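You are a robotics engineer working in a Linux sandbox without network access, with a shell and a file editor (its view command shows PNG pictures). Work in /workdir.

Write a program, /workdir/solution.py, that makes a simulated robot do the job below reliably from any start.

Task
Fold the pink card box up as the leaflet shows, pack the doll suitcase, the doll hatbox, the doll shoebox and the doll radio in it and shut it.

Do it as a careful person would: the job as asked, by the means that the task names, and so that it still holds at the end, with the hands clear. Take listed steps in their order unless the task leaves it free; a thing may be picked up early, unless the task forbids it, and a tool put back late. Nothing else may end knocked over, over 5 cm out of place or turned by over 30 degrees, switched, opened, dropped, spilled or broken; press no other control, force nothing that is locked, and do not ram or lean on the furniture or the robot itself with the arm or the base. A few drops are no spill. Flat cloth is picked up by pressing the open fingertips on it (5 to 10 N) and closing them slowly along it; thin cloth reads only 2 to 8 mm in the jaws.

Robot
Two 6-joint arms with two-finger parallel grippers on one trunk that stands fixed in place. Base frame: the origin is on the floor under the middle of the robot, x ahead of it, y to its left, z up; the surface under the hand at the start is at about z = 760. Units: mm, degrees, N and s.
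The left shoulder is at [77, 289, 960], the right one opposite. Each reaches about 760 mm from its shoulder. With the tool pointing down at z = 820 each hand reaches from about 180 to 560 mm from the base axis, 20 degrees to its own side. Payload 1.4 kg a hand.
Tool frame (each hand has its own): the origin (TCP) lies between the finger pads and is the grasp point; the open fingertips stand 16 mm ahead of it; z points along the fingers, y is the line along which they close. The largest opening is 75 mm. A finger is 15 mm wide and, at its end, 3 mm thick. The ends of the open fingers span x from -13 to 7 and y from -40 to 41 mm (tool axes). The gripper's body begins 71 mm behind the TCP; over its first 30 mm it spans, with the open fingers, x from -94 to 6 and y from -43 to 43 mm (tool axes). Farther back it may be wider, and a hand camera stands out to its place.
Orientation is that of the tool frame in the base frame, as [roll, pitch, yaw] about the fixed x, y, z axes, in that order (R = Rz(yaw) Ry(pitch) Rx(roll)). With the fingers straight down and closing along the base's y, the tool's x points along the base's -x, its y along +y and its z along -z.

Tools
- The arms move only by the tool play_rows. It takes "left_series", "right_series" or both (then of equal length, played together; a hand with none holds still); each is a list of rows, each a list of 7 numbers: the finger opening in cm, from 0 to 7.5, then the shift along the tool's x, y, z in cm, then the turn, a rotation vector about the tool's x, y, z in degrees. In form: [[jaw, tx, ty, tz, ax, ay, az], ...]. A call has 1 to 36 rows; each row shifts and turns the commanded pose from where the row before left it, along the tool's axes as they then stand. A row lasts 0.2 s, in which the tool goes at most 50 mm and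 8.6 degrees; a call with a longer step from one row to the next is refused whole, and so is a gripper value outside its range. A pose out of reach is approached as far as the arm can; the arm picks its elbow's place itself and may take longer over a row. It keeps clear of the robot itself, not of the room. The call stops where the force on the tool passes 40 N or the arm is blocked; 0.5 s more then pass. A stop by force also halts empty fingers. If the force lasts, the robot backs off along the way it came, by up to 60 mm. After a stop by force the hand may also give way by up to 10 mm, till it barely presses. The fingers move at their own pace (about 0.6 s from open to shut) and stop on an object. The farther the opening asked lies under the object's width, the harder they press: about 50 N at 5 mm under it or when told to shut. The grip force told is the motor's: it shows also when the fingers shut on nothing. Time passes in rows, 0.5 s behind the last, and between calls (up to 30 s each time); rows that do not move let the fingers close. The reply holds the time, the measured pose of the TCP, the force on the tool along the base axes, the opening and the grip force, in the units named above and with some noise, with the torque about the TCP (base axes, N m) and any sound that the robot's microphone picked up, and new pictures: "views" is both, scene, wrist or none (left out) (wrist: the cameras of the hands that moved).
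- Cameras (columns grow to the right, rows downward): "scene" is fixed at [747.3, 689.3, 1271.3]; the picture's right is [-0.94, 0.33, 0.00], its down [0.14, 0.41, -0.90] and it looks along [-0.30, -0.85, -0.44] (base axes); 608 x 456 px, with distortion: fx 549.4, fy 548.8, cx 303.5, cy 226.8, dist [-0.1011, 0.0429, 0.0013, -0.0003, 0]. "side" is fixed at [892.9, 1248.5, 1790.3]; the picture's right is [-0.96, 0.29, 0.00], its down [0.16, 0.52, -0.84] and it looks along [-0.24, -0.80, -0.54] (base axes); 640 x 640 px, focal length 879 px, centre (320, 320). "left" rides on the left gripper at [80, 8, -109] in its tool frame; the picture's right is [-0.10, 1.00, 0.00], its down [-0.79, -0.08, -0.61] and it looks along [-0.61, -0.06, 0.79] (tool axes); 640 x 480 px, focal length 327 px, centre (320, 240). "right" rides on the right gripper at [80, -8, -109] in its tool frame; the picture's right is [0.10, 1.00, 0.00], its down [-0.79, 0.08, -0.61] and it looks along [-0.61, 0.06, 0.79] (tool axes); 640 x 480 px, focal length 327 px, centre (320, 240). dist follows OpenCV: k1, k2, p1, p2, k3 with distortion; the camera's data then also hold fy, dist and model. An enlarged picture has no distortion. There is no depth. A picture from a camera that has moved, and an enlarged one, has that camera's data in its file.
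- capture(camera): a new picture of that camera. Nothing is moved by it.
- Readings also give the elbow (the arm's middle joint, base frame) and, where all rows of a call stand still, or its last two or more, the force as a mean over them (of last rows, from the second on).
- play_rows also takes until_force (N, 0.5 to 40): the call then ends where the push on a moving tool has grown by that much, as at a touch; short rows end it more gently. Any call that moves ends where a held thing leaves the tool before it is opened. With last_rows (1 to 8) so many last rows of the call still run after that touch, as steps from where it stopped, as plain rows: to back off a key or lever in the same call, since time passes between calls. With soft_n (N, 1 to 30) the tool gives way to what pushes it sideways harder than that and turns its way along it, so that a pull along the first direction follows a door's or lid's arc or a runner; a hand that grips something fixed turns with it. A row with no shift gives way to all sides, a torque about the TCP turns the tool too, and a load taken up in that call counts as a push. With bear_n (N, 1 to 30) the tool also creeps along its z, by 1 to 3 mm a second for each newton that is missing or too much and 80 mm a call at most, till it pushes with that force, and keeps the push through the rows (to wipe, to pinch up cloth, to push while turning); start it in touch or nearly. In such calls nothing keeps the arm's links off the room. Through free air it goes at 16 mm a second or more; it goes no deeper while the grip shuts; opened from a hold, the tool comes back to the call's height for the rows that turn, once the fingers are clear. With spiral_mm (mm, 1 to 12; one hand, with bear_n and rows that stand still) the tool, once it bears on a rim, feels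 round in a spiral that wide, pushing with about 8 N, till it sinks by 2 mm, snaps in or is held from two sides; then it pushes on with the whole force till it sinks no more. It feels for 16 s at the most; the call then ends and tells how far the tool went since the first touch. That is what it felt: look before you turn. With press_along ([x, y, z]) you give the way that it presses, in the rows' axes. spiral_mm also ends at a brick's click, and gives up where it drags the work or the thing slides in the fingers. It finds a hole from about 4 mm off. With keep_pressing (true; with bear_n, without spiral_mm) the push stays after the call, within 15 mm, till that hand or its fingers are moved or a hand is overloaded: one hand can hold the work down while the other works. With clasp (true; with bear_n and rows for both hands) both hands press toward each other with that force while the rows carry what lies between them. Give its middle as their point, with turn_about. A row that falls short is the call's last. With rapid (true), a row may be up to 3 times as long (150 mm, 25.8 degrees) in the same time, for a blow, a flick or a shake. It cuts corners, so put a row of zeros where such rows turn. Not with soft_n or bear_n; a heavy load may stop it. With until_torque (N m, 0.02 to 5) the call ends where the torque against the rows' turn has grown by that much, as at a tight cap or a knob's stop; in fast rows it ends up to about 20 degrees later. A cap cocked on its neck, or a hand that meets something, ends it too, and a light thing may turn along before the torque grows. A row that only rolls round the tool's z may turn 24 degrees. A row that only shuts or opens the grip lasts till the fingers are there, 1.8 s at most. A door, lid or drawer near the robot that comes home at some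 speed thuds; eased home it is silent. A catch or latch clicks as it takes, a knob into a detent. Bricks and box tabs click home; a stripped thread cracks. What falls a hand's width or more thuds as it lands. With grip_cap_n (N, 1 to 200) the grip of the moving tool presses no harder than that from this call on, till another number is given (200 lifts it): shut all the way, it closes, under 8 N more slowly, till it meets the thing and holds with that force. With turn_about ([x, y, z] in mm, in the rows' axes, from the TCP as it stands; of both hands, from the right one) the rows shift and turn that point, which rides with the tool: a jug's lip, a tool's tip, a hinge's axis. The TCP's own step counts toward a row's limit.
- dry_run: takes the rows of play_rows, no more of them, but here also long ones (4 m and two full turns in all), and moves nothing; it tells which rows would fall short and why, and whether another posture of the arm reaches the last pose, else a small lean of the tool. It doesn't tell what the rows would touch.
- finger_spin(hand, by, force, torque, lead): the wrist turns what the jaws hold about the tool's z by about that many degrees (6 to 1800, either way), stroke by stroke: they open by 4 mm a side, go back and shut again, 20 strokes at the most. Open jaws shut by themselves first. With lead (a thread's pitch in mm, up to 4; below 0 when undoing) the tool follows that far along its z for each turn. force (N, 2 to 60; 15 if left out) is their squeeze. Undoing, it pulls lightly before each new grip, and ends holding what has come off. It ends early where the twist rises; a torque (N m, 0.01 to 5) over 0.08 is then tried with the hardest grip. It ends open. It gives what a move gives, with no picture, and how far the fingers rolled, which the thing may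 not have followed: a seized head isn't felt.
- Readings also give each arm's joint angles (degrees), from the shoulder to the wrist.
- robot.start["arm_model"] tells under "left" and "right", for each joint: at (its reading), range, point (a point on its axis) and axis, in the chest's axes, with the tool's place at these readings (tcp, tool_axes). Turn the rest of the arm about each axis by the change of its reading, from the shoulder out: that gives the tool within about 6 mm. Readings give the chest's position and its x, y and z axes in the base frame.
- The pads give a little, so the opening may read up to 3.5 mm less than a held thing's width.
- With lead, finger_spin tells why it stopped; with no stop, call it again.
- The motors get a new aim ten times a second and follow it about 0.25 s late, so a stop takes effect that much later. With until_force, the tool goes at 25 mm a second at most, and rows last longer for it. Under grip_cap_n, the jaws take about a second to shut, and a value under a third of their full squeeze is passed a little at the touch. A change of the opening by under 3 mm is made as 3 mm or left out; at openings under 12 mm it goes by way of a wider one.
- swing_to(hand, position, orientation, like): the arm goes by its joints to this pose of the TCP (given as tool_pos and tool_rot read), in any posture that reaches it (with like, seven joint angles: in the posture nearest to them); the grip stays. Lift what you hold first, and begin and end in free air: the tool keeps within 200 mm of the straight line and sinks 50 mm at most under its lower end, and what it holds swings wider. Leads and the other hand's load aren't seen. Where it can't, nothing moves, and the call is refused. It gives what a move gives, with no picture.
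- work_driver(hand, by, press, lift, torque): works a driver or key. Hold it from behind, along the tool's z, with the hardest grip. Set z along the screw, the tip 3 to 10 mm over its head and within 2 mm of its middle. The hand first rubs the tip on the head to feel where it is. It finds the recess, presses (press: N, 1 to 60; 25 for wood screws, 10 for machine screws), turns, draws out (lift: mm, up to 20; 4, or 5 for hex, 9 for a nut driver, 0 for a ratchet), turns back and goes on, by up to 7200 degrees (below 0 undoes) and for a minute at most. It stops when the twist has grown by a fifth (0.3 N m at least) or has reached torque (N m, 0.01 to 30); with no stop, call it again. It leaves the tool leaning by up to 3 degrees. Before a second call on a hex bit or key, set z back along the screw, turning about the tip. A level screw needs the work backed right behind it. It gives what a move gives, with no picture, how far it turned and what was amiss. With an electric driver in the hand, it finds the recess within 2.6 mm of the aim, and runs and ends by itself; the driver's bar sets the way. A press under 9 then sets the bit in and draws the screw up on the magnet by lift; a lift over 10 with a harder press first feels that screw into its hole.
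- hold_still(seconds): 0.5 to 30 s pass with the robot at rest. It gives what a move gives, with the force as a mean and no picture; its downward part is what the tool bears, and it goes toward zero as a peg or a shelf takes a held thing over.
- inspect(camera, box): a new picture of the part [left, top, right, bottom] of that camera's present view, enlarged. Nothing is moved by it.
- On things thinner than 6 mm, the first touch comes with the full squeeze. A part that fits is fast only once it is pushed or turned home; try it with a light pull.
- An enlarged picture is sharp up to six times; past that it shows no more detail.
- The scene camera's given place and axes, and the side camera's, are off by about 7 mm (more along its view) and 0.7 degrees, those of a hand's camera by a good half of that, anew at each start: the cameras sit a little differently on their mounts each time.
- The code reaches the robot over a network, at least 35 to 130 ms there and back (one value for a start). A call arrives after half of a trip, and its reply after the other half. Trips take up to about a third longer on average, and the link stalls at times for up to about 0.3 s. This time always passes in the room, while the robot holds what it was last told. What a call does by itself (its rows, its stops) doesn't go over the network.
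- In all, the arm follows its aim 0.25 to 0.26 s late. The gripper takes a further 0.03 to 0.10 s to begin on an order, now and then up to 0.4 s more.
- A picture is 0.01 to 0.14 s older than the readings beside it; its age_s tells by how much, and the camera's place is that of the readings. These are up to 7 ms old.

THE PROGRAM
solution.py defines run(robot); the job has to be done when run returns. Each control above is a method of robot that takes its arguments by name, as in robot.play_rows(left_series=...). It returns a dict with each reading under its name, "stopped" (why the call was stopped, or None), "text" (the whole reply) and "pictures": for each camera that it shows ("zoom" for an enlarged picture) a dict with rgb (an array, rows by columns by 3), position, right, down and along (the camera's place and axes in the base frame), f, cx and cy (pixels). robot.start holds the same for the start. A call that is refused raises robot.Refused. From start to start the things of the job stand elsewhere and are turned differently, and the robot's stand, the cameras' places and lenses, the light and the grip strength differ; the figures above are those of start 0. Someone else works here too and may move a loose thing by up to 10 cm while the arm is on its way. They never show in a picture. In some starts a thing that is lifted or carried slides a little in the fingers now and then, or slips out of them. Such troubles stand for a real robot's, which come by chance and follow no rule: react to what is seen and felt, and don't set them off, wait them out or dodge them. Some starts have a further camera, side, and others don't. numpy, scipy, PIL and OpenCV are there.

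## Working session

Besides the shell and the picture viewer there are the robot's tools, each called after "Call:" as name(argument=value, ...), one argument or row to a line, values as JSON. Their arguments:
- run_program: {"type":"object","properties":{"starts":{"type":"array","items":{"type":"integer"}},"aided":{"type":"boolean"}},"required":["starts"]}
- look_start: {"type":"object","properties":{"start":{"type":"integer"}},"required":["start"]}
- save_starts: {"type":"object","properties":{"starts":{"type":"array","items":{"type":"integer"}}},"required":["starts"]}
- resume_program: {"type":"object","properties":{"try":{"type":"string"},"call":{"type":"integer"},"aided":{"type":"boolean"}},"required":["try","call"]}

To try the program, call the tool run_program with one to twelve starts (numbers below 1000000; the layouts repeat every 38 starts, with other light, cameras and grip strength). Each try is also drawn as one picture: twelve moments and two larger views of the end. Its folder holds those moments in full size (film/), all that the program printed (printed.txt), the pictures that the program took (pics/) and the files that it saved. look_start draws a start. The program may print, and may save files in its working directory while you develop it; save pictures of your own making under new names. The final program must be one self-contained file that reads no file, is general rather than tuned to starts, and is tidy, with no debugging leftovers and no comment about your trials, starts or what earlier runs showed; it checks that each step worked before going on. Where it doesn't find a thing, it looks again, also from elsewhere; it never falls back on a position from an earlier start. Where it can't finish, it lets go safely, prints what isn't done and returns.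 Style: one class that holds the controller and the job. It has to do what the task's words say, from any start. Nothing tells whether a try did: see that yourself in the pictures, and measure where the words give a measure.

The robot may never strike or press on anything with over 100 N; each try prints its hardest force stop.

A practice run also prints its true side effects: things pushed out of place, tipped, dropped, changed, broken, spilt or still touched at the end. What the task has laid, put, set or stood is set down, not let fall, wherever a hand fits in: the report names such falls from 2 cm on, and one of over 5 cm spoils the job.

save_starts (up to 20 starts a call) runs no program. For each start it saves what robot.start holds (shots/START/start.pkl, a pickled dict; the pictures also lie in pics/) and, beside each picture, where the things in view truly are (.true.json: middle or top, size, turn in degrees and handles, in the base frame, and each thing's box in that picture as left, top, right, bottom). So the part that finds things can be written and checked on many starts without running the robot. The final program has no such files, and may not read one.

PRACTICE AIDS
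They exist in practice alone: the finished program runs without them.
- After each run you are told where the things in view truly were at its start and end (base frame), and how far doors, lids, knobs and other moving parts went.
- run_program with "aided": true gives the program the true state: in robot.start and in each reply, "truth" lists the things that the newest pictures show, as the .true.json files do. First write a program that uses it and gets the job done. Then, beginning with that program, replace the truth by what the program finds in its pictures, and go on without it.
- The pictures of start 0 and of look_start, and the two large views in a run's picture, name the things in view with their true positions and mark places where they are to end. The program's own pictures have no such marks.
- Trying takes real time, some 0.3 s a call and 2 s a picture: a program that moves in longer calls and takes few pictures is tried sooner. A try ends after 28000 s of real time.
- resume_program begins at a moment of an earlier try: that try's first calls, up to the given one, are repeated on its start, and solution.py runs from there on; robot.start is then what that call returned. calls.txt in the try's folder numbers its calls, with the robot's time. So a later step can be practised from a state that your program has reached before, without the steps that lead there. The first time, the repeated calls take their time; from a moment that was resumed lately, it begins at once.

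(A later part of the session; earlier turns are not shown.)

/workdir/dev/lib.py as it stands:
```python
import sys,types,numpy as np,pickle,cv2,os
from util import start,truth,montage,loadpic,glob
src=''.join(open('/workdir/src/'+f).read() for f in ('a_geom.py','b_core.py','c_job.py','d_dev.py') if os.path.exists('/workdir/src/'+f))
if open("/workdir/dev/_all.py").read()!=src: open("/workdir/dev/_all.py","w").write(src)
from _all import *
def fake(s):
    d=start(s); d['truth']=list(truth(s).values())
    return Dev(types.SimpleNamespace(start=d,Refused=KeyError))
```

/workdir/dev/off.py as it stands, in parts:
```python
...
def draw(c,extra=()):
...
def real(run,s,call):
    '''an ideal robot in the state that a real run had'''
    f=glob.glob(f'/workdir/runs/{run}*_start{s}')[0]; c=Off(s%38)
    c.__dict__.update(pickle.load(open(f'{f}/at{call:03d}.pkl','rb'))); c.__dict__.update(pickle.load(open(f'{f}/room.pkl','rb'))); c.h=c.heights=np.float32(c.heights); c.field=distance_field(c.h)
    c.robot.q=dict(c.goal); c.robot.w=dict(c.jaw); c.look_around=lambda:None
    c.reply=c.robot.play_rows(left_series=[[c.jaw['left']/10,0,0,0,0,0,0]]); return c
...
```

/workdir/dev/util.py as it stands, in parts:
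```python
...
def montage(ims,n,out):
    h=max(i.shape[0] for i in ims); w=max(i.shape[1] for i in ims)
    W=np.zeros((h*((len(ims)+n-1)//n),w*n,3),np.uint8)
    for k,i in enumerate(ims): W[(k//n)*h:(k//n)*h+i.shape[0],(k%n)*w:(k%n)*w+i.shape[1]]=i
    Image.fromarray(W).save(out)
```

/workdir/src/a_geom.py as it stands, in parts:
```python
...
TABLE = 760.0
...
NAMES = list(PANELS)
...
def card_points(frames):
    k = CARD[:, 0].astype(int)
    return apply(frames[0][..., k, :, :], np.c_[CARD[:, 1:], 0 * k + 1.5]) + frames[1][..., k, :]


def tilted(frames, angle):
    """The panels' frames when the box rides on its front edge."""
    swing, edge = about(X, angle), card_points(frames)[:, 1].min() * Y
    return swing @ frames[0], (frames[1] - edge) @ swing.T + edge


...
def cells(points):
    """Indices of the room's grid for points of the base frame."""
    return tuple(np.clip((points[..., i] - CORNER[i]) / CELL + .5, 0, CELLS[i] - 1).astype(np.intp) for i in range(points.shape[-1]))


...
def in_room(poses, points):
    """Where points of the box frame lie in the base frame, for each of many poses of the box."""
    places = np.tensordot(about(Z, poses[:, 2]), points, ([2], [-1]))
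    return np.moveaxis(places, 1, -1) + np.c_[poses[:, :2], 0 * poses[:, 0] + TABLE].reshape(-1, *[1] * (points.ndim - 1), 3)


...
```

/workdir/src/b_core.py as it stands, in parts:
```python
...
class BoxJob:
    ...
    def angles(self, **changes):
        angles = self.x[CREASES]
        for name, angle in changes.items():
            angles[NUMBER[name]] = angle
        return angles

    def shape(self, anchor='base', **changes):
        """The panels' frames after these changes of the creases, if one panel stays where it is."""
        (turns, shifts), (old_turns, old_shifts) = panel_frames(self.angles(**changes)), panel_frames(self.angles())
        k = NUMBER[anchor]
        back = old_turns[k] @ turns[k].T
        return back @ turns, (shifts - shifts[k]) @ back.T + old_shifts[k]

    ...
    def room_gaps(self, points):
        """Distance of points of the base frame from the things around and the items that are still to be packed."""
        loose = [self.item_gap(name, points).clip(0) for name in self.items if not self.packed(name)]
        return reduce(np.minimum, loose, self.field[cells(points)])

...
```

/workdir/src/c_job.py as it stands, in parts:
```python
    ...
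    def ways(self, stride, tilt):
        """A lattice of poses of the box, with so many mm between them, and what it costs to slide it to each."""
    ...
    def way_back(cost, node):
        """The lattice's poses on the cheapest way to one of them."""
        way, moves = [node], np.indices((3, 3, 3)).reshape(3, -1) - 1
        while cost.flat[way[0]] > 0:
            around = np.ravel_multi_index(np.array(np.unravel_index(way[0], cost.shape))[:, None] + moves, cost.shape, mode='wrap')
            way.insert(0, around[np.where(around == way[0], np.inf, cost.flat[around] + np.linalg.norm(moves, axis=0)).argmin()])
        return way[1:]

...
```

```bash
cd /workdir/src; sed -n 560,852p c_job.py
```

```text
        """The angle at which pictures show the lid, with the back wall upright."""
        self.update(self.snapshots(), ['lid', 'flap'], [])
        return self.angle('back') + self.angle('lid') - 89

    def tuck_flap(self, hand, move):
        """While a hand stands on the lid, the other bends the flap in and keeps it so until it has gone down behind the front wall."""
        other, press, stances = OTHER[hand], -4.5 * Y - 20 * Z, self.joints(hand, move.places[-3:-1], move.axes[-3:-1])[0]
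        tuck = varied(self.tuck_move(np.clip(max(self.stand(hand, move, -3, -1.5 * Y - 5 * Z), self.lid_seen()) - 1, 58, 68)),
                      beside=np.r_[stances, stances + self.push(hand, stances, press, move.heel)])
        numbers, q, _ = self.options(other, tuck, 24)
        if not len(numbers):
            raise Trouble("the other hand doesn't reach the flap")
        tuck = variant(tuck, numbers[0])
        self.failed[other].append(q[0, 1])
        self.bring({other: (q[0, 0], 0)})
        self.update(self.snapshots(), [], [])
        lag = self.lead(other, tuck.places[1:2], [0 * Z], tuck.tip) * [0, 0, 1]
        for k in range(2, len(tuck.places) - 1):
            self.follow(other, tuck.places[k] + lag, forces=tuck.forces[k], tip=tuck.tip)
            if k == 3:
                self.stand(hand, move, -3, press + 6 * Z)
        with suppress(Stopped):
            lag = self.lead(other, tuck.places[-1:], tuck.forces[-1:], tuck.tip, offset=lag)
            self.follow(other, tuck.places[-1] + lag, forces=tuck.forces[-1] + 2 * Z, tip=tuck.tip)
            if self.point(other, tuck.tip)[1] > (tuck.places[-1] + tuck.axes[-1] @ tuck.tip)[1] - 8:
                self.stand(hand, move, -2, press)
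        place = self.stay(other)
        lift = max(66 - self.point(other, tuck.tip)[2], 5) * (Z - sin(tuck.lean) * Y) - 4 * Y
        self.lead(other, [place + lift], [2 * Z], tuck.tip)
        self.follow(other, [self.stay(other) - 20 * Y + 5 * Z, place + 40 * Z - 55 * Y], tip=tuck.tip, step=7)

    def shut_lid(self, moves, _):
        """One hand brings the lid over and stands on it. The other, which held the box until then, tucks the flap in.
        Behind the front wall, the flap springs against it and holds the lid."""
        hand, move = self.arrange(moves)
        self.follow(hand, move.places[1], move.axes[1], tip=move.tip, step=8)
        self.follow(hand, move.places[2:-4], forces=move.forces[2:], tip=move.tip, step=6)
        self.follow(hand, move.places[-4], jaws=74, forces=move.forces[-1], tip=move.toe, step=5)
        self.x[CREASES] = self.angles(back=89, lid=AJAR - 4)
        if (move.places[-4] - self.tool(hand)[0]) @ unit(move.forces[-1]) > 22:
            self.follow(hand, move.places[-5::-1], jaws=0, tip=move.tip, step=6)
            raise Trouble("the lid doesn't go between the walls")
        self.update(self.snapshots(), [], ['lid'])
        move = self.step_on(hand, move)
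        hold, self.hold = self.hold, None
        self.follow(hold.hand, hold.places[1] + [0 * Z, 8 * Z - 4 * Y, 25 * Z - 50 * Y], tip=hold.tip, step=7)
        for _ in range(4):
            self.tuck_flap(hand, move)
            self.follow(hand, move.places[-4], move.axes[-4], forces=move.forces[-1], tip=move.toe, step=5)
            if self.lid_seen() > 77:
                self.x[CREASES] = self.angles(flap=90)
                self.stand(hand, move, -2, -9 * Z)
                self.stand(hand, move, -1, -15 * Z)
                break
            move = self.step_on(hand, move)
        self.leave_lid(hand)

    def leave_lid(self, hand):
        """Lifts the hand off the lid, and looks whether the lid stays shut with the hands clear."""
        self.follow(hand, self.stay(hand) + [0 * Z, 50 * Z], step=6)
        self.look(back=88, lid=93)
        self.bring({hand: (PARK, 75) for hand in SIDE})
        self.look(back=88, lid=93)

    def press_move(self):
        """A move in which the shut fingers press home a lid whose flap is in."""
        axes = self.leans(40, 2500)
        tips = foremost(axes, -Z)
        return SimpleNamespace(places=[[0, -30, 100], [0, -30, 52]] - apply(axes, tips)[:, None], axes=axes[:, None], tip=tips, jaws=[0, 0],
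                               shapes=[self.shape(), self.shape(back=88, lid=95)], merit=-.1 * acos(-axes[:, 2, 2]), touch=('lid',), skip=())

    def press_lid(self, moves, _):
        hand, move = self.arrange(moves)
        self.follow(hand, move.places[[1, 1]], forces=[-3 * Z, -9 * Z], tip=move.tip)
        self.leave_lid(hand)

    # ------------------------------------------------------------ packing

    def item_frame(self, name):
        """An item's axes and the middle of its foot, in the box frame."""
        (axes, origin), pose = self.box_frame(), self.items[name]
        return about(Z, pose[2] - self.x[2]), (np.r_[pose[:2], TABLE + pose[3]] - origin) @ axes

    def put(self, name, foot, yaw):
        """Takes it that an item stands at a pose of the box frame."""
        self.items[name] = np.r_[in_room(self.x[None, BOX], foot[None])[0, 0, :2], yaw + self.x[2], foot[2]]

    def packed(self, name):
        axes, foot = self.item_frame(name)
        points = (item_outline(name) @ axes.T + foot)[:, :2]
        return abs(np.clip(points, *STOWAGE + [[0, 0], [0, 4]]) - points).max() < 5

    def picks(self, name, count=4000):
        """Moves in which a hand takes an item from where it lies. Their grips are tool poses in the item's frame."""
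        (axes, foot), size, moves = self.item_frame(name), ITEMS[name][0], []
        for yaw, width in ((0, size[1]), (90, size[0])):
            yaws = self.random.uniform(0, 360, count) if name == 'hatbox' else yaw + self.random.choice([0., 180.], count)
            pitches, rolls = self.random.uniform(-45, 45, count), self.random.uniform(-11, 11, count) * self.random.random(count)
            tools = about(Z, yaws) @ about(Y, pitches) @ about(X, rolls) @ DOWN
            heights = 3.5 + abs(sin(rolls)) * (width / 2 + 12) - apply(tools, foremost(tools, -Z))[:, 2]
            grips, jaws = apply(tools, [1, 0, -9]) * [1, 1, 0] + np.outer(heights, Z), np.minimum(width + np.array([30, 30, 20, 10, 2]), 75)
            moves.append(SimpleNamespace(
                places=np.stack([grips + 35 * (Z - tools[..., 2])] + 4 * [grips], 1) @ axes.T + foot, axes=(axes @ tools)[:, None],
                jaws=jaws, shapes=[self.shape()] * 5, touch=(), skip=(name, 'low things'), grip=grips, tool=tools,
                merit=-.08 * abs(pitches) - .2 * abs(rolls) - max(width - 50, 0) / 3, width=width))
        return moves

    def lays(self, name, feet, yaws, merit, touch, count=1500):
        """Moves that set an item down at one of some poses of the box frame, in a grip that can take it up."""
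        moves = []
        for pick, hand in product(self.picks(name), SIDE):
            numbers, _, merits = self.options(hand, pick, 60)
            if len(numbers) > 2 and len(feet):
                which, pose = self.random.integers(len(numbers), size=count), self.random.integers(len(feet), size=count)
                grips, tools, turns = pick.grip[numbers[which]], pick.tool[numbers[which]], about(Z, yaws[pose])
                places = (apply(turns, grips) + feet[pose])[:, None] + [68 * Z, 0 * Z]
                moves.append(varied(pick, places=places, axes=(turns @ tools)[:, None], jaws=[pick.width + 12] * 2, hands=[hand],
                                    merit=merits[which] + merit[pose], grip=grips, tool=tools, foot=feet[pose], yaw=yaws[pose],
                                    wide=pick.jaws[0], item=name, touch=touch))
        return moves

    def rake_moves(self, name, count=30000):
        """Moves in which the shut fingers press on the nearest loose item and draw it nearer, within the place where the
        items lay. It goes lengthwise if it can, and is pressed behind its middle, so that it doesn't tip over."""
        pose, axes, tools = self.items[name], self.box_frame()[0], self.leans(66, count)
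        if any(AFAR[cells(self.items[other][:2])] < AFAR[cells(pose[:2])] and not self.packed(other) for other in self.items):
            return []
        ways = np.c_[self.home + self.random.uniform(-40, 40, (300, 2)) - pose[:2], np.zeros(300)]
        merit = 3 * abs(unit(ways) @ about(Z, pose[2]))[:, 0] - .02 * np.linalg.norm(ways, axis=1) - \
            .1 * np.maximum(AFAR[cells(pose[:2] + ways[:, :2])], 660)
        way, tips, behind = ways[merit.argmax()] @ axes, foremost(tools, -Z), self.random.uniform(0, 10, count)
        tops = self.item_frame(name)[1] + ITEMS[name][0][2] * Z - np.outer(behind, unit(way))
        places = (tops - apply(tools, tips))[:, None] + np.outer([0, 0, 1, 1], way) + np.outer([30, 0, 0, 30], Z)
        return [SimpleNamespace(places=places, axes=tools[:, None], tip=tips, jaws=[0] * 4, shapes=[self.shape()] * 4, touch=(), skip=(name,),
                                merit=behind - .1 * acos(-tools[:, 2, 2]), item=name, way=axes @ way, anywhere=True)]

    def rake(self, moves):
        """Draws an item nearer."""
        hand, move = self.arrange(moves)
        name, pose = move.item, self.items[move.item]
        self.spot(name, hand)
        places = move.places + np.r_[self.items[name][:2] - pose[:2], 0] @ self.box_frame()[0]
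        if np.linalg.norm(places[0] - move.places[0]) > 15:
            raise Moved(f'the {name} has moved')
        places[1:3] += self.lead(hand, [places[1] + 9 * Z], [0 * Z], move.tip) * [1, 1, .5]
        self.follow(hand, places[[1, 1, 2]], forces=np.outer([0, 1, 2], unit(places[2] - places[1])) - np.outer([2, 5, 5], Z), tip=move.tip)
        self.follow(hand, [self.stay(hand), places[3]], tip=move.tip, step=6)
        self.items[name] = self.items[name] + np.r_[.8 * move.way, 0]
        self.spot(name, hand)

    def pack_moves(self, name, count=6000):
        """Moves that set an item down in a free corner of the box or, failing that, on one that is packed."""
        packed = [other for other in self.items if other != name and self.packed(other)]
        feet = np.c_[self.random.uniform(*STOWAGE + [[15], [-15]], (count, 2)), np.full(count, 3.5)]
        for k, other in enumerate(packed):
            feet[k:60:len(packed)] = self.item_frame(other)[1] + (ITEMS[other][0][2] + 1) * Z
        yaws = 90 * self.random.integers(4, size=count) + self.random.normal(0, 12 if name != 'hatbox' else 45, count)
        points, stacked = item_outline(name) @ about(Z, -yaws) + feet[:, None], feet[:, 2] > 10
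        walls = np.minimum(points[..., :2] - STOWAGE[0], STOWAGE[1] - points[..., :2]).min(1)
        others = np.min([self.item_gap(other, in_room(self.x[None, BOX], points)[0]).min(1) for other in self.items if other != name], 0)
        good = (walls.min(1) > 0) & (others > np.where(stacked, 0, 5)) & (feet[:, 2] < 28)
        merit = .3 * np.minimum(others, 14) - (.4 - .1 * len(packed)) * abs(walls - 8).sum(1) + .3 * np.minimum(walls, 8).sum(1) - 14 * stacked
        return self.lays(name, feet[good], yaws[good], merit[good], packed) or self.rake_moves(name)

    def spot(self, name, hand):
        """Looks for an item near where it should be, till two looks agree, and then everywhere."""
        for _ in range(4):
            picture, pose = self.shoot(hand), self.items[name]
            self.study(picture)
            views = [self.view(picture)]
            if not any(self.fit_item(name, views, pose, reach) for reach in (45, 130)):
                self.seek(name)
                raise Moved(f'the {name} was not in its place')
            if np.linalg.norm((self.items[name] - pose)[:2]) < 9:
                break

    def seek(self, name):
        pictures = []
        for count in (2, 4, 6):
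            pictures += self.survey(count)
            if self.find_items([name], pictures):
                return
        raise GivenUp(f"the {name} isn't to be seen")

    def carry(self, moves):
        """Takes an item up and sets it down elsewhere."""
        hand, move, q, _ = self.choose(moves)
        name, pose = move.item, self.items[move.item]

        def pick():
            axes, foot = self.item_frame(name)
            return np.array([move.grip + 35 * (Z - move.tool[:, 2]), move.grip]) @ axes.T + foot, axes @ move.tool

        def holding():
            return abs(self.opening(hand) - move.width) < 9

        def set_down(places, axes):
            self.follow(hand, places[0], axes, step=6)
            places = places + self.lead(hand, places[:1], [0 * Z], TIP) * [1, 1, 0]
            self.follow(hand, places[1], step=6)
            self.clamp(hand, move.jaws[1])
            self.follow(hand, places[0], step=8)

        self.unpin()
        places, axes = pick()
        self.bring({hand: (self.joints(hand, places[0], axes)[0], move.wide), OTHER[hand]: (PARK, 75)})
        for _ in range(2):
            self.spot(name, hand)
            if (abs(self.items[name] - pose)[:3] > [20, 20, 15]).any():
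                raise Moved(f'the {name} has moved')
            places, axes = pick()
            self.follow(hand, places[0], axes, step=6)
        offset = self.lead(hand, [.35 * places[0] + .65 * places[1]], [0 * Z], TIP)
        self.lead(hand, places[1:], [0 * Z], TIP, offset=offset)
        if self.tool(hand)[0][2] < places[1, 2] + 6:
            self.clamp(hand, 0, 14)
        if not holding():
            self.clamp(hand, min(self.opening(hand) + 8, 75))
            self.follow(hand, places[0], step=8)
            self.spot(name, hand)
            raise Trouble(f'the fingers missed the {name}')
        try:
            self.follow(hand, [places[1] + 20 * Z, places[0]], step=7)
            self.bring({hand: (q[0], 0)}, margin=20)
            self.confirm()
            set_down(move.places, move.axes[0])
        except Trouble:
            if holding():
                places, axes = pick()
                self.bring({hand: (self.joints(hand, places[0], axes)[0], 0)}, margin=20)
                set_down(places, axes)
            else:
                self.fallen.add(name)
                self.withdraw()
                self.seek(name)
            raise
        self.fallen.discard(name)
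        self.put(name, move.foot, move.yaw)
        self.spot(name, hand)

    # ------------------------------------------------------------ making room

    def wall_grips(self, shapes):
        """Moves in which a hand takes the box by a wall that stands, and goes with it through these shapes."""
        return [self.grip(name, shapes, 65) for name in ('sideL', 'sideR', 'front') if self.angle(name) > 70]

    def within_reach(self, poses, moves, count=90):
        """For each hand and pose of the box, roughly how many variants of these moves it can do."""
        found, turns = {hand: np.zeros(len(poses)) for hand in SIDE}, about(Z, poses[:, 2])
        for move in moves:
            keep, axes = self.random.permutation(len(move.merit))[:8 * count], np.broadcast_to(move.axes, move.places.shape + (3,))
            keys = np.unique(np.linspace(1, len(move.jaws) - 1, 4).round().astype(int))
            for k in keys:
                balls = hand_balls(round(move.jaws[k]))
                centres = move.places[keep, k, None] + balls[:, :3] @ np.swapaxes(axes[keep, k], 1, 2)
                gaps = self.card_gaps(centres, balls[:, 3] + LOOSE[:len(balls)], move.shapes[k], move.skip)
                keep = keep[np.min([gap + 4.5 * (name in move.touch) for name, gap in gaps.items()], 0) > 1.5]
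            places, axes = move.places[keep[:count]], axes[keep[:count]]
            for hand, part in product(getattr(move, 'hands', SIDE), np.array_split(np.arange(len(poses)), len(poses) // 500 + 1)):
                pose, number = part.repeat(len(places)), np.tile(np.arange(len(places)), len(part))
                for k in keys:
                    place, tool = apply(turns[pose], places[number, k]) + np.c_[poses[pose, :2], 0 * pose + TABLE], turns[pose] @ axes[number, k]
                    good = inverse(hand, place, tool)[1] > 9
                    for *centre, radius in BULK:
                        good[good] = self.field[cells(place[good] + tool[good] @ centre)] > radius
                    pose, number = pose[good], number[good]
                found[hand] += np.bincount(pose, np.exp(.25 * move.merit[keep[number]]), len(poses))
        return found

    def chances(self, poses, moves):
        """For each pose of the box, a rough chance that the arms can do one of these moves."""
        def chance(*moves, count=90):
            return {hand: found / (found + 1.5) for hand, found in self.within_reach(poses, moves, count).items()}

        def with_help(move):
            helps = [chance(*self.holds(move), count=50)] + [chance(move.sequel) for _ in range(hasattr(move, 'sequel'))]
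            both = [able * np.prod([other[OTHER[hand]] for other in helps], 0) for hand, able in chance(move).items()]
            return np.max(both, 0) * self.card_clear(poses, move)

        if not moves or hasattr(moves[0], 'anywhere'):
            return np.ones(len(poses))
        return np.max([with_help(move) for move in moves] if hasattr(moves[0], 'region') else list(chance(*moves).values()), 0)

    def ways(self, stride, tilt):
        """A lattice of poses of the box, with so many mm between them, and what it costs to slide it to each."""
        points, lifted = card_points(self.shape()), card_points(tilted(self.shape(), tilt))
        middle = (points.max(0) + points.min(0)) / 2 * [1, 1, 0]
        steps = np.stack(np.meshgrid(*[np.arange(-16, 17) * stride] * 2, np.arange(0, 360, stride / 1.8), indexing='ij'), -1)
        poses = (self.x[BOX] + steps).reshape(-1, 3)
        poses[:, :2] += (about(Z, self.x[2]) @ middle - about(Z, poses[:, 2]) @ middle)[:, :2]
        origin = np.ravel_multi_index((16, 16, 0), steps.shape[:3])
        room, near = np.full(len(poses), -1.), np.arange(len(poses))
        hits = (self.room_gaps(in_room(self.x[None, BOX], lifted)) == 0).sum()
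```

```bash
cd /workdir/runs; sed -n 284,330p 083_start71/log.txt | cut -c1-200; cd ../src; grep -n "def tilted" -A14 a_geom.py; grep -n "def room_gaps" -A14 b_core.py; grep -n "def card_points" -A14 a_geom.py
```

```text
      STEP flap ajar
      STEP flap ajar
      STEP flap ajar
704 l unpin tip [-43.9 159.5  39.4] err [-1.6  2.1  3.7] F [-2.2  4.1 -0.8] w 0.0  t=973/1275
   slide from [346.9 -99.6 198.5] to [ 469.2 -273.7  398.5] tilt 7 in 20
   chose right q [22.1 43.7 87.8 48.6 87.3 95.5] lean 2 at [-95.9  19.8  35. ] hold None 1s
   look 42 n4 q49  off [ 0.2 -1.6  0.1] 
714 r slide tip [-95.4  19.2  18.7] err [ 0.8 -0.2 -1.3] F [ 1.1 -1.1  1.6] w 36.1  t=999/1310
716 r lead tip [-95.   18.9  18.3] err [ 1.2  0.3 -1.3] F [ 1.1 -0.3  0.4] w 36.1  t=1000/1311
      miss [-1.2 -0.3  1.3]
721 r slide tip [ 78.6 192.9  29.9] err [ 6.2 -1.3 -2.1] F [ 2.9 -1.2 -0.6] w 2.3 box [ 422. -294.   17.] t=1013/1330
723 r lead tip [ 77.2 193.1  29.5] err [ 4.7 -1.8 -1.9] F [-0.1  0.4 -0.6] w 2.3  t=1014/1331
      miss [-3.8  2.   0.9]
725 r lead tip [ 73.4 195.4  31.7] err [ 4.  -1.  -0.5] F [ 1.8 -1.3 -0.8] w 2.3 box [ 427. -294.   17.] t=1015/1333
      miss [-0.  -0.4 -1.3]
727 r slide tip [ 73.6 194.7  29.6] err [4.3 2.4 9.3] F [ 1.3  1.4 11.3] w 2.3 back=1 box [ 427. -296.   17.] t=1017/1335
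730 r let_go tip [-91.9  20.2  65.1] err [-0.5  0.5 -0.3] F [ 0.9  0.  -1.2] w 36.1  t=1020/1338
   look 43 n4 q46  off [ 3.  -0.1  0.3] 
   chose right q [ -6.2  17.2 129.9  31.9  97.2  67.7] lean 8 at [-95.9  13.3  35. ] hold None 0s
   look 44 n4 q44  off [ 2.9 -0.3  0.3] 
744 r slide tip [-98.8  11.9  19.7] err [-2.6  0.7 -0.5] F [-0.5  0.6  1. ] w 36.1  t=1038/1360
746 r lead tip [-98.2  13.5  18.6] err [-2.   1.7 -0.9] F [ 0.3  0.1 -0.3] w 36.1  t=1039/1361
      miss [ 2.  -1.7  0.9]
749 r slide tip [-53.7 -18.2  29.8] err [-1.9  0.  -1. ] F [-2.1  2.  -0.1] w 2.3 box [ 464. -280.   37.] t=1043/1366
751 r lead tip [-53.3 -17.8  29.6] err [-1.3 -0.3 -0.7] F [-0.  -0.1 -0.5] w 2.3  t=1044/1367
      miss [-0.3  1.7 -0. ]
753 r slide tip [-55.8 -13.1  19.9] err [-2.8  0.9 -0.6] F [ 2.  -2.2 -1. ] w 2.3 box [ 461. -277.   37.] t=1045/1370
756 r let_go tip [-94.3  20.6  62.3] err [ 0.   3.6 -2.7] F [ 0.4 -0.6 -2.1] w 36.1  t=1048/1372
   look 45 n4 q46  off [ 3.3 -0.6  0.2] 
ADVANCE call 760 ['flap ajar']
      STEP flap ajar
   chose right q [ 6.  60.4 55.6 61.9 92.7 60.2] lean 5 at [95.9  1.1 35. ] hold (array([-24.4, 267.2,  19.9]), 27) 2s
   look 46 n4 q48  off [ 3.3 -0.5  0.2] 
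770 l lead tip [-22.8 267.4   9.6] err [ 2.1  1.1 -2.4] F [ 0.2 -0.4  0.9] w 0.0  t=1069/1396
      miss [-2.1 -1.1  2.4]
772 l lead tip [-23.4 267.8  11.9] err [ 3.2  2.4 -2. ] F [ 0.2  1.  -1.8] w 0.0  t=1070/1397
      miss [-1.5 -1.6  0.1]
774 l pin tip [-22.7 273.5  -2.4] err [ 5.2  9.4 -5.4] F [-0.4  0.7 20.8] w 0.0  t=1072/1399
776 r take tip [96.2  1.4 20.3] err [0.  1.6 0.3] F [ 0.4 -0.2  0.8] w 36.1  t=1074/1401
779 r tip tip [ 96.9  89.6 192.7] err [ 0.7  1.3 -2.4] F [-3.2 -1.  -1.9] w 2.3 lid=2 flap=45 rearR=92 box [ 416. -217.   37.] t=1083/1415
781 r tip tip [95.8  0.3 21.1] err [-0.4  0.5  1.1] F [-1.9  2.   0.1] w 2.3 lid=-2 flap=1 box [ 461. -278.   37.] t=1089/1424
784 r let_go tip [91.6  6.8 61.5] err [-3.9  3.1 -3.4] F [ 1.1 -0.6 -1.2] w 36.1  t=1092/1428
786 l unpin tip [-24.8 265.3  32.4] err [ 3.1  1.2 -3.6] F [ 0.  -0.1 -2. ] w 0.0 lid=-1 flap=9 t=1095/1430
   look 47 n4 q48  off [3.  0.1 0.2] flap:10/9 
ADVANCE call 790 ['flap']
      STEP flap
   chose left q [49.9 42.  94.6 37.9 86.2 88.9] lean 6 at [ -3.7 270.2  18.5] hold (array([-38.8, 150.9,  18.4]), 25) 2s
318:def tilted(frames, angle):
319-    """The panels' frames when the box rides on its front edge."""
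320-    swing, edge = about(X, angle), card_points(frames)[:, 1].min() * Y
321-    return swing @ frames[0], (frames[1] - edge) @ swing.T + edge
322-
323-
324-def panel_gap(frames, name, points):
325-    """Distance of points of the box frame from a panel."""
326-    k = NUMBER[name]
327-    flat = (points - frames[1][k]) @ frames[0][k]
328-    beside, above = outside(name, flat), abs(flat[..., 2] - 1.5) - 1.5
329-    return np.hypot(np.maximum(beside, 0), np.maximum(above, 0)) + np.minimum(np.maximum(beside, above), 0)
330-
331-
332-def card_between(frames, eye, points, own, upto=.995):
445:    def room_gaps(self, points):
446-        """Distance of points of the base frame from the things around and the items that are still to be packed."""
447-        loose = [self.item_gap(name, points).clip(0) for name in self.items if not self.packed(name)]
448-        return reduce(np.minimum, loose, self.field[cells(points)])
449-
450-    def gaps(self, hand, q, opening, frames=None, skip=(), other=None):
451-        """The arm's least distance from the table, the card, the things around and the other arm."""
452-        centres, radii = self.arm_balls(hand, q, opening)
453-        fingers, radii = radii == 0, radii + LOOSE
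454-        gaps = self.card_gaps(centres, radii, frames or panel_frames(self.angles()), skip)
455-        axes, origin = self.box_frame()
456-        world = centres @ axes.T + origin
457-        around = self.field[cells(world)] - radii
458-        gaps['room'] = around[..., ~fingers if 'low things' in skip else slice(None)].min(-1)
459-        low = world[..., 2] - radii < TABLE + 60
313:def card_points(frames):
314-    k = CARD[:, 0].astype(int)
315-    return apply(frames[0][..., k, :, :], np.c_[CARD[:, 1:], 0 * k + 1.5]) + frames[1][..., k, :]
316-
317-
318-def tilted(frames, angle):
319-    """The panels' frames when the box rides on its front edge."""
320-    swing, edge = about(X, angle), card_points(frames)[:, 1].min() * Y
321-    return swing @ frames[0], (frames[1] - edge) @ swing.T + edge
322-
323-
324-def panel_gap(frames, name, points):
325-    """Distance of points of the box frame from a panel."""
326-    k = NUMBER[name]
327-    flat = (points - frames[1][k]) @ frames[0][k]
```

```bash
cd /workdir/runs; sed -n 11,160p 083_start125/log.txt | grep -v "miss \|lead tip\|lift_edge tip" | cut -c1-190
```

```text
ADVANCE call 174 ['sideL ajar', 'sideR ajar']
      STEP sideL ajar
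   chose left q [ 52.5  63.1  52.1  50.1  80.5 -19.3] lean 16 at [-121.7  -26.2   20. ] hold (array([10.8, 42.3, 18.5]), 31) 2s
   look 1 n4 q43  off [-0.5  0.  -0. ] box [ 263. -172. -161.]
188 r pin tip [ 3.6 42.8 -1.7] err [-3.7  5.7 -3.8] F [ 5.7 -0.8 29.6] w 0.0  t=301/427
   look 2 n3 q43  off [-0.9  1.1  0.3] earR:15/-0 sideL:18/17 
ADVANCE call 205 ['sideL', 'sideR ajar']
      STEP sideL
   chose left q [ 52.7  57.9  63.3  35.4  79.2 -17.1] lean 24 at [-121.4   -5.7   19.7] hold (array([-1.7, 55.4, 18.8]), 31) 1s
207 r unpin tip [ 7.7 37.7 34.6] err [ 0.5  0.3 -0.5] F [-0.7  0.9 -0.8] w 0.0  t=320/455
   look 3 n4 q42  off [-1.2  0.8  0.3] earR:15/-0 
223 r pin tip [-6.  56.6 -0.7] err [-1.   4.5 -3.6] F [ 4.2 -1.  21.3] w 0.0  t=334/469
225 l fold_flat tip [-143.3   -5.3    0.8] err [-0.7  0.3  1.2] F [0.9 0.7 4.3] w 59.9  t=336/472
227 l fold_flat tip [-83.4  -3.4  26.8] err [ 3.8  2.1 -6.8] F [-4.3  2.1  0.8] w 30.8 sideL=126 t=342/481
229 l squash tip [-69.4  -4.7  22.7] err [ 5.7 -1.3 -5.3] F [-4.6  1.   6.8] w 30.8 sideL=136 earL=-3 rearL=-3 t=343/482
231 l squash tip [-66.   -6.6  19.3] err [ 3.6 -1.9 -3.2] F [-5.8  2.5 12.8] w 30.8 sideL=142 earL=-13 rearL=-13 t=344/484
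233 l squash tip [-62.5 -10.1  13. ] err [ 4.5 -3.5 -5.7] F [-4.   2.2 19.7] w 30.8 sideL=147 earL=-27 rearL=-27 t=346/486
235 l squash tip [-54.9 -12.8   0.9] err [  9.3  -2.7 -11.6] F [-5.9  4.9 26.3] w 30.8 sideL=161 earL=-75 rearL=-75 t=347/487
237 l squash tip [-53.9 -12.7  -0.9] err [ 8.5  0.1 -1.9] F [-6.6  1.4 32.9] w 30.8 sideL=162 earL=-79 rearL=-79 t=348/489
239 l fold_flat tip [-134.2   -6.9   62.5] err [ 1.8 -1.3 -5.3] F [ 1.6 -2.5 -1.9] w 30.5 sideL=91 earL=-41 rearL=-41 t=355/496
   look 4 n3 q43 ['earL', 'rearL'] off [-1.   0.5  0.4] earR:15/-0 sideL:91/91 
   vantage ['earL', 'rearL']
   look 5 n4 q43 ['earL', 'rearL'] off [-0.9  0.8  0.4] earR:15/-0 sideL:91/91 
   vantage ['earL', 'rearL']
   look 6 n5 q46 ['earL', 'rearL'] off [-0.9  0.9  0.4] earR:15/-0 sideL:91/91 
ADVANCE call 248 ['sideR ajar']
      STEP sideR ajar
      STEP sideR ajar
      STEP sideR ajar
250 r unpin tip [-5.5 54.4 34.7] err [-0.9  2.4 -1.2] F [-1.1 -0.8 -1.5] w 0.0  t=372/537
   slide from [ 259.5 -172.   199.3] to [ 334.1 -146.1  227.1] tilt 0 in 10
   chose right q [ 34.5  24.9 118.5  32.6  87.1 -75.6] lean 2 at [-95.8   8.4  35. ] hold None 0s
   look 7 n4 q33  off [-0.6  0.7  0.5] earR:15/-0 
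262 r slide tip [-94.5   9.4  19. ] err [ 1.6  1.4 -1. ] F [-0.4  1.   0.1] w 36.1  t=420/611
267 r slide tip [-164.7  -36.2   19.8] err [ 4.6  2.9 -0.6] F [ 2.5  0.9 -0.4] w 2.2 sideL=90 box [ 332. -149. -134.] t=427/625
271 r slide tip [-166.2  -36.4   19.7] err [ 4.6  4.5 -0.3] F [3.1 2.4 2. ] w 2.2 box [ 333. -147. -133.] t=429/629
274 r let_go tip [-99.8  10.2  63.6] err [-0.3  2.6 -1.3] F [-2.8  1.  -0.4] w 36.1  t=432/631
   look 8 n4 q53  off [-0.9  0.1 -0.3] 
ADVANCE call 278 ['sideR ajar']
      STEP sideR ajar
      STEP sideR ajar
      STEP sideR ajar
   slide from [ 329.5 -146.8  226.6] to [ 319.9 -158.4  576.6] tilt 0 in 1
   chose right q [27.3 40.5 92.7 44.6 88.5 69.9] lean 0 at [-96.6   3.9  35. ] hold None 0s
   look 9 n4 q51  off [-0.7  0.1 -0.3] 
288 r slide tip [-96.6   4.4  19.1] err [-0.   0.4 -0.9] F [-0.4  0.   1.3] w 36.1  t=448/650
293 r slide tip [-82.8  22.   20. ] err [-3.6  0.7  0.1] F [-2.1  0.8  0.5] w 2.2 sideL=91 box [ 325. -157. -143.] t=452/656
299 r slide tip [-79.6  21.5  20. ] err [-3.4 -0.9 -0.4] F [-2.  -0.4  0.8] w 2.2  t=455/661
302 r let_go tip [-92.6   3.7  63.2] err [ 1.2 -1.4 -2.2] F [-0.1  0.5 -1.4] w 36.1  t=458/663
   look 10 n4 q50  off [-1.   0.4  0.4] earL:-36/-41 
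ADVANCE call 306 ['sideR ajar']
      STEP sideR ajar
      STEP sideR ajar
      STEP sideR ajar
   slide from [ 319.4 -158.5  577.4] to [ 315.5 -180.2  932.9] tilt 0 in 3
   chose left q [51.3 55.6 63.8 36.8 90.7 -3.6] lean 21 at [-96.5   3.2  35. ] hold None 0s
   look 11 n4 q52  off [-1.1  0.3  0.4] 
316 l slide tip [-96.    8.5  21.3] err [ 0.5 -0.   0.3] F [-0.7 -4.7 -0.6] w 36.4  t=489/714
321 l slide tip [-80.6  30.6  21.4] err [-1.   0.1  0.7] F [ 1.4 -4.9 -0.4] w 2.2 box [ 320. -181. -147.] t=493/720
325 l slide tip [-80.5  31.1  21.5] err [-0.6  0.8  1.1] F [-0.5  3.4  1.1] w 2.2  t=495/723
328 l let_go tip [-96.2 -11.1  55.9] err [ 0.8 -3.  -6.6] F [-0.5  3.1 -0.9] w 36.1  t=498/725
   look 12 n4 q53  off [-1.  -0.1  0. ] 
ADVANCE call 332 ['sideR ajar']
      STEP sideR ajar
   chose left q [ 51.9  39.5 104.1 -11.1  87.2  -5.3] lean 45 at [-96.6 -26.3  35. ] hold (array([111.6,  35.2,  18.7]), 10) 1s
   look 13 n4 q53  off [-0.9 -0.  -0. ] 
346 r pin tip [110.   31.7   0.4] err [ 1.8  2.3 -2. ] F [-0.5 -0.6 19.8] w 0.0  t=516/747
348 l take tip [-95.5 -15.   22.8] err [ 1.1  0.7 -1.6] F [-0.  -2.2  1.6] w 36.1  t=518/749
351 l tip tip [-22.4 -15.5 155. ] err [-1.8  0.2 -1.7] F [-2.3 -0.6 -1.5] w 2.2 front=2 back=14 sideR=44 wingR=8 box [ 296. -195. -146.] t=526/761
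353 l tip tip [-98.  -15.1  25.6] err [-1.4  0.6  1.2] F [ 1.2 -2.4  1. ] w 2.2 back=0 sideR=0 wingR=1 box [ 319. -180. -147.] t=530/769
356 l let_go tip [-94.7 -48.4  53.1] err [ 2.  -1.  -3.2] F [ 1.1 -0.3 -0.1] w 36.1  t=534/774
358 r unpin tip [107.3  30.6  35.8] err [-0.8  1.1  0.4] F [-0.5  0.2 -1.4] w 0.0 sideR=8 t=536/776
   look 14 n4 q52  off [-0.5 -0.3  0.3] sideR:8/8 
ADVANCE call 362 ['sideR']
      STEP sideR
      STEP sideR
      STEP sideR
   slide from [ 315.9 -180.2  933.3] to [ 341.  -153.3  938.9] tilt 0 in 9
   chose right q [ 20.6  35.  102.2  41.1  89.2  76.5] lean 1 at [-96.9   2.   35. ] hold None 0s
   look 15 n4 q50  off [-0.4 -0.1  0.4] 
372 r slide tip [-96.8   3.4  19.4] err [-0.1  1.3 -0.6] F [-0.6 -0.5  0.9] w 36.1  t=564/815
377 r slide tip [-130.9  -16.8   19.5] err [ 1.   0.3 -0.7] F [ 2.8  0.2 -0.3] w 2.2 front=0 sideL=89 box [ 340. -153. -141.] t=571/826
381 r slide tip [-131.4  -16.    19.6] err [ 1.3 -0.  -0.4] F [ 1.6 -0.5 -0.1] w 2.2  t=572/829
384 r let_go tip [-97.9   1.3  62.9] err [ 0.1 -0.1 -2.1] F [-1.  -0.3 -1.3] w 36.1  t=576/831
   look 16 n4 q49  off [-1.  -0.   0.2] earL:-36/-41 
ADVANCE call 388 ['sideR']
      STEP sideR
      STEP sideR
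      STEP sideR
   slide from [ 337.4 -151.9  939.1] to [ 334.9 -174.8 1276.9] tilt 0 in 6
   chose right q [ 37.   39.9  93.9  45.5  89.5 -93. ] lean 2 at [-97.5   3.4  35. ] hold None 0s
   look 17 n4 q49  off [-1.   0.   0.1] 
398 r slide tip [-96.8   5.3  19.5] err [ 0.2  1.6 -0.5] F [ 0.1 -0.3  1. ] w 36.1  t=601/863
403 r slide tip [-71.2  55.   20.4] err [0.5 0.2 1. ] F [ 3.3 -0.5  0.8] w 2.2 sideL=88 earL=-26 box [ 335. -174. -163.] t=606/872
407 r slide tip [-70.9  56.   19.9] err [1.  0.2 0.5] F [ 3.3 -1.3  0.8] w 2.2  t=608/875
410 r let_go tip [-98.7   3.4  61.9] err [-0.7  1.  -2.5] F [-0.8  0.4 -0.1] w 36.1  t=611/878
   look 18 n4 q53  off [-0.3  1.2  0.5] 
ADVANCE call 414 ['sideR']
      STEP sideR
      STEP sideR
   chose right q [-20.3  23.5 147.4  24.2  61.8  46.2] lean 32 at [120.8  40.   17.9] hold (array([-13.9,  28.5,  18.2]), 39) 0s
   look 19 n4 q52  off [-0.6  1.   0.4] 
430 l pin tip [ 3.1 25.5 -7. ] err [ 11.6  -9.1 -10.8] F [-4.5  3.5 21.9] w 0.0  t=639/902
```

```bash
cd /workdir/dev; cat > t84.py <<'E'
from off import *
c=real('083',71,702)
poses,cost=c.ways(18.,7)
d=poses-[469.2,-273.7,398.5]; d[:,2]=(d[:,2]+180)%360-180
node=np.argmin((d**2).sum(1)); way=poses[c.way_back(cost,node)]
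lifted=card_points(tilted(c.shape(),7))
for p in way:
    P=in_room(p[None],lifted)[0]; r=np.hypot(P[:,0]-545,P[:,1]+103); m=r<26
    print(p.round(), 'n',m.sum(), 'low z',(P[m,2].min()-TABLE).round(1) if m.any() else '', lifted[m][P[m,2].argmin()].round() if m.any() else '', 'gap',c.room_gaps(P).min().round(1))
print(c.heights[cells(np.array([545.,-103]))])
print(dict(zip(NAMES,c.angles().round())))
montage([draw(c,way[::3])],1,'/workdir/m1.png')
E
python t84.py; sed -n 238,262p ../src/c_job.py | head -0; grep -n "def find_wires" -A32 ../src/b_core.py; grep -n "def map_room" -A62 ../src/b_core.py
```

```text
[ 347. -107.  209.] n 0 low z   gap 36.8
[ 349. -118.  219.] n 0 low z   gap 28.1
[ 335. -131.  229.] n 0 low z   gap 30.9
[ 323. -147.  239.] n 0 low z   gap 27.0
[ 315. -164.  249.] n 0 low z   gap 25.4
[ 309. -183.  259.] n 0 low z   gap 22.8
[ 307. -184.  269.] n 14 low z 36.7 [-92. 217.  37.] gap 23.0
[ 308. -203.  279.] n 10 low z 38.8 [-75. 234.  39.] gap 23.0
[ 313. -222.  289.] n 12 low z 38.8 [-42. 234.  39.] gap 23.0
[ 321. -240.  299.] n 11 low z 40.8 [-25. 251.  41.] gap 23.5
[ 331. -256.  309.] n 11 low z 40.8 [ -8. 251.  41.] gap 24.0
[ 345. -270.  319.] n 12 low z 38.8 [ 42. 234.  39.] gap 24.0
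[ 360. -281.  329.] n 10 low z 38.8 [ 59. 234.  39.] gap 23.0
[ 377. -290.  339.] n 14 low z 36.7 [ 75. 217.  37.] gap 23.0
[ 378. -296.  349.] n 0 low z   gap 23.0
[ 397. -298.  359.] n 0 low z   gap 22.8
[ 417. -297.  369.] n 0 low z   gap 22.2
[ 435. -292.  379.] n 0 low z   gap 31.8
[ 453. -284.  389.] n 0 low z   gap 34.5
[ 469. -274.  399.] n 0 low z   gap 33.0
12.0
{'base': np.float64(0.0), 'front': np.float64(90.0), 'top': np.float64(81.0), 'inner': np.float64(99.0), 'back': np.float64(-0.0), 'lid': np.float64(0.0), 'flap': np.float64(-1.0), 'sideR': np.float64(91.0), 'earR': np.float64(90.0), 'rearR': np.float64(94.0), 'wingR': np.float64(96.0), 'sideL': np.float64(91.0), 'earL': np.float64(90.0), 'rearL': np.float64(94.0), 'wingL': np.float64(95.0)}
259:    def find_wires(self, pictures):
260-        """The cells of the ground where many of some enlarged pictures show a thin bright line on an even ground."""
261-        count = np.zeros((*GROUND.shape[:2], 2))
262-        for view in map(self.view, pictures):
263-            light, free = np.log(cv2.GaussianBlur(view.image.mean(2), (0, 0), .7) + 25), view.free & (grown(view.card, 4) == 0)
264-            ridges, ground = cv2.GaussianBlur(light - grown(light, -3, 3), (0, 0), 1), grown(light, -3, 6, -3)
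265-            lines = free & (ridges > .02 + 1.5 * np.median(ridges)) & (grown(ground, 6) - grown(ground, -6) < .11)
266-            count += lookup(view, np.dstack([free, free * grown(lines, 7)]), GROUND + 4 * Z)
267-        return (count[..., 1] > .35 * count[..., 0] + 1) & (GROUND[..., 0] > BEAM[1, 0])
268-
269-    def map_room(self, pictures, wires):
270-        """Finds the bare table top around the flat blank, and how high the things on it may reach."""
271-        views, blank = [self.view(picture) for picture in pictures], in_room(self.x[None, BOX], card_points(self.shape()))[0]
272-        layers, marks = [], []
273-        for view in views:
274-            light = np.log(cv2.GaussianBlur(view.image, (0, 0), .8) + 25)
275-            card = grown(view.card * card_colour(view.image), 4)
276-            busy = (np.linalg.norm(grown(light, 1) - grown(light, -1), axis=2) > .13) | (np.ptp(light, axis=2) > .22)
277-            layers.append(np.dstack([view.free, view.free * grown(busy & view.free & (card == 0), 9, -9, 2)]))
278-            grey = light.mean(2)
279-            seen, mark = np.moveaxis(lookup(view, np.dstack([view.free, grown(grey, 2) - grown(grey, -2)]), GROUND + 2 * Z), -1, 0)
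280-            marks.append(np.ma.array(mark - np.percentile(mark[seen > .99], 30), mask=seen <= .99))
281-        heights, solid = 0, True
282-        for z in range(0, 280, 10):
283-            count = cv2.GaussianBlur(sum(lookup(view, layer, GROUND + z * Z) for view, layer in zip(views, layers)), (0, 0), 1)
284-            solid = solid & (count[..., 1] > .7 * count[..., 0] - .3)
285-            heights = np.where(solid, 1.1 * z + 22, heights)
286-        card = np.zeros(heights.shape)
287-        card[cells(blank[:, :2])] = 1
288-        card = grown(card, 4, -4)
289-        heights = np.maximum(grown(heights * (card == 0), 4, -4) * grown(heights > 0, 4, -6, 2), 12 * grown(wires, 4)) * (card == 0)
290-        items = np.min([np.linalg.norm(GROUND[..., :2] - pose[:2], axis=-1) for pose in self.items.values()], 0)
291-        self.heights = np.min([heights, 12 + 4 * np.maximum(items - 80, 0), np.where(AFAR > 310, 330, 70)], 0)
269:    def map_room(self, pictures, wires):
270-        """Finds the bare table top around the flat blank, and how high the things on it may reach."""
271-        views, blank = [self.view(picture) for picture in pictures], in_room(self.x[None, BOX], card_points(self.shape()))[0]
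272-        layers, marks = [], []
273-        for view in views:
274-            light = np.log(cv2.GaussianBlur(view.image, (0, 0), .8) + 25)
275-            card = grown(view.card * card_colour(view.image), 4)
276-            busy = (np.linalg.norm(grown(light, 1) - grown(light, -1), axis=2) > .13) | (np.ptp(light, axis=2) > .22)
277-            layers.append(np.dstack([view.free, view.free * grown(busy & view.free & (card == 0), 9, -9, 2)]))
278-            grey = light.mean(2)
279-            seen, mark = np.moveaxis(lookup(view, np.dstack([view.free, grown(grey, 2) - grown(grey, -2)]), GROUND + 2 * Z), -1, 0)
280-            marks.append(np.ma.array(mark - np.percentile(mark[seen > .99], 30), mask=seen <= .99))
281-        heights, solid = 0, True
282-        for z in range(0, 280, 10):
283-            count = cv2.GaussianBlur(sum(lookup(view, layer, GROUND + z * Z) for view, layer in zip(views, layers)), (0, 0), 1)
284-            solid = solid & (count[..., 1] > .7 * count[..., 0] - .3)
285-            heights = np.where(solid, 1.1 * z + 22, heights)
286-        card = np.zeros(heights.shape)
287-        card[cells(blank[:, :2])] = 1
288-        card = grown(card, 4, -4)
289-        heights = np.maximum(grown(heights * (card == 0), 4, -4) * grown(heights > 0, 4, -6, 2), 12 * grown(wires, 4)) * (card == 0)
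290-        items = np.min([np.linalg.norm(GROUND[..., :2] - pose[:2], axis=-1) for pose in self.items.values()], 0)
291-        self.heights = np.min([heights, 12 + 4 * np.maximum(items - 80, 0), np.where(AFAR > 310, 330, 70)], 0)
292-        self.field = distance_field(self.heights)
293-        edges = np.ma.median(np.ma.array(marks), 0).filled(1)
294-        marked = (grown(ndimage.gaussian_filter(edges, .7) > .02, -1, 1) > 0) | (edges > .07)
295-        patches = ndimage.label(grown(~marked & (grown(card, 3) == 0), -2, 2))[0]
296-        beside = in_room(self.x[None, BOX], np.array([(x, y, 0) for x in (-180, 180) for y in range(-40, 260, 10)], float))[0]
297-        bare = np.isin(patches, patches[cells(beside[:, :2])]) & (patches > 0)
298-        self.table = inside((bare | (grown(card, 5) > 0)) & (heights == 0))
299-
300-    def edge_marks(self, picture, x, reach, mask):
301-        """Finds the card's cut edges near where the estimate x puts them."""
302-        *found, seen = edge_pixels(picture, *self.camera(picture, x), panel_frames(x[CREASES]), EDGES, mask == 0)
303-        if not seen.any():
304-            return None
305-        k, (flat, at, along, across) = EDGES[seen, 0].astype(int), (part[seen] for part in found)
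306-        steps = np.arange(-reach - 4, reach + 4.01, .5)
307-        grid = at[:, None] + steps[:, None] * across[:, None]
308-        colour = sum(sample(picture['image'], grid + j * along[:, None]) for j in (-1, 0, 1)) / 3
309-        pink = colour[..., 0] - colour[..., 1]
310-        fall, inside = pink[:, 6:-10] - pink[:, 10:-6], pink[:, 2:-14]
311-        good = (inside > .14 * colour[:, 2:-14, 0]) & (inside > 14) & \
312-               (np.minimum(pink[:, 11:-5], pink[:, 13:-3]) < .72 * inside) & (sample(mask, grid)[:, 12:-4] == 0)
313-        score = np.where(good, fall / np.maximum(inside, 1), 0)
314-        peak = (score >= np.roll(score, 1, 1)) & (score > np.roll(score, -1, 1)) & (score > .16)
315-        peak[:, [0, -1]] = False
316-        weight = np.where(peak, np.minimum(score, .4) * np.exp(-.5 * (steps[8:-8] / (.8 * reach)) ** 2), 0)
317-        found, best = weight.max(1) > 0, np.clip(weight.argmax(1), 1, fall.shape[1] - 2)
318-        a, b, c = (fall[np.arange(len(k)), best + j] for j in (-1, 0, 1))
319-        offset = steps[8:-8][best] + .5 * np.clip(.5 * (a - c) / np.minimum(a - 2 * b + c, -1e-6), -1, 1)
320-        return dict(panel=k[found], flat=flat[found], across=across[found], sought=k,
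321-                    pixel=(at + offset[:, None] * across)[found])
322-
323-    def edge_misses(self, picture, x, marks):
324-        """How far the estimate x misses the marks, in pixels, and how that changes with x."""
325-        axes, eye = self.camera(picture, x)
326-        turns, shifts = panel_frames(x[CREASES])
327-        k = marks['panel']
328-        points = apply(turns[k], marks['flat']) + shifts[k]
329-
330-        def miss(p):
331-            return ((project(picture, (p - eye) @ axes) - marks['pixel']) * marks['across']).sum(1)
```

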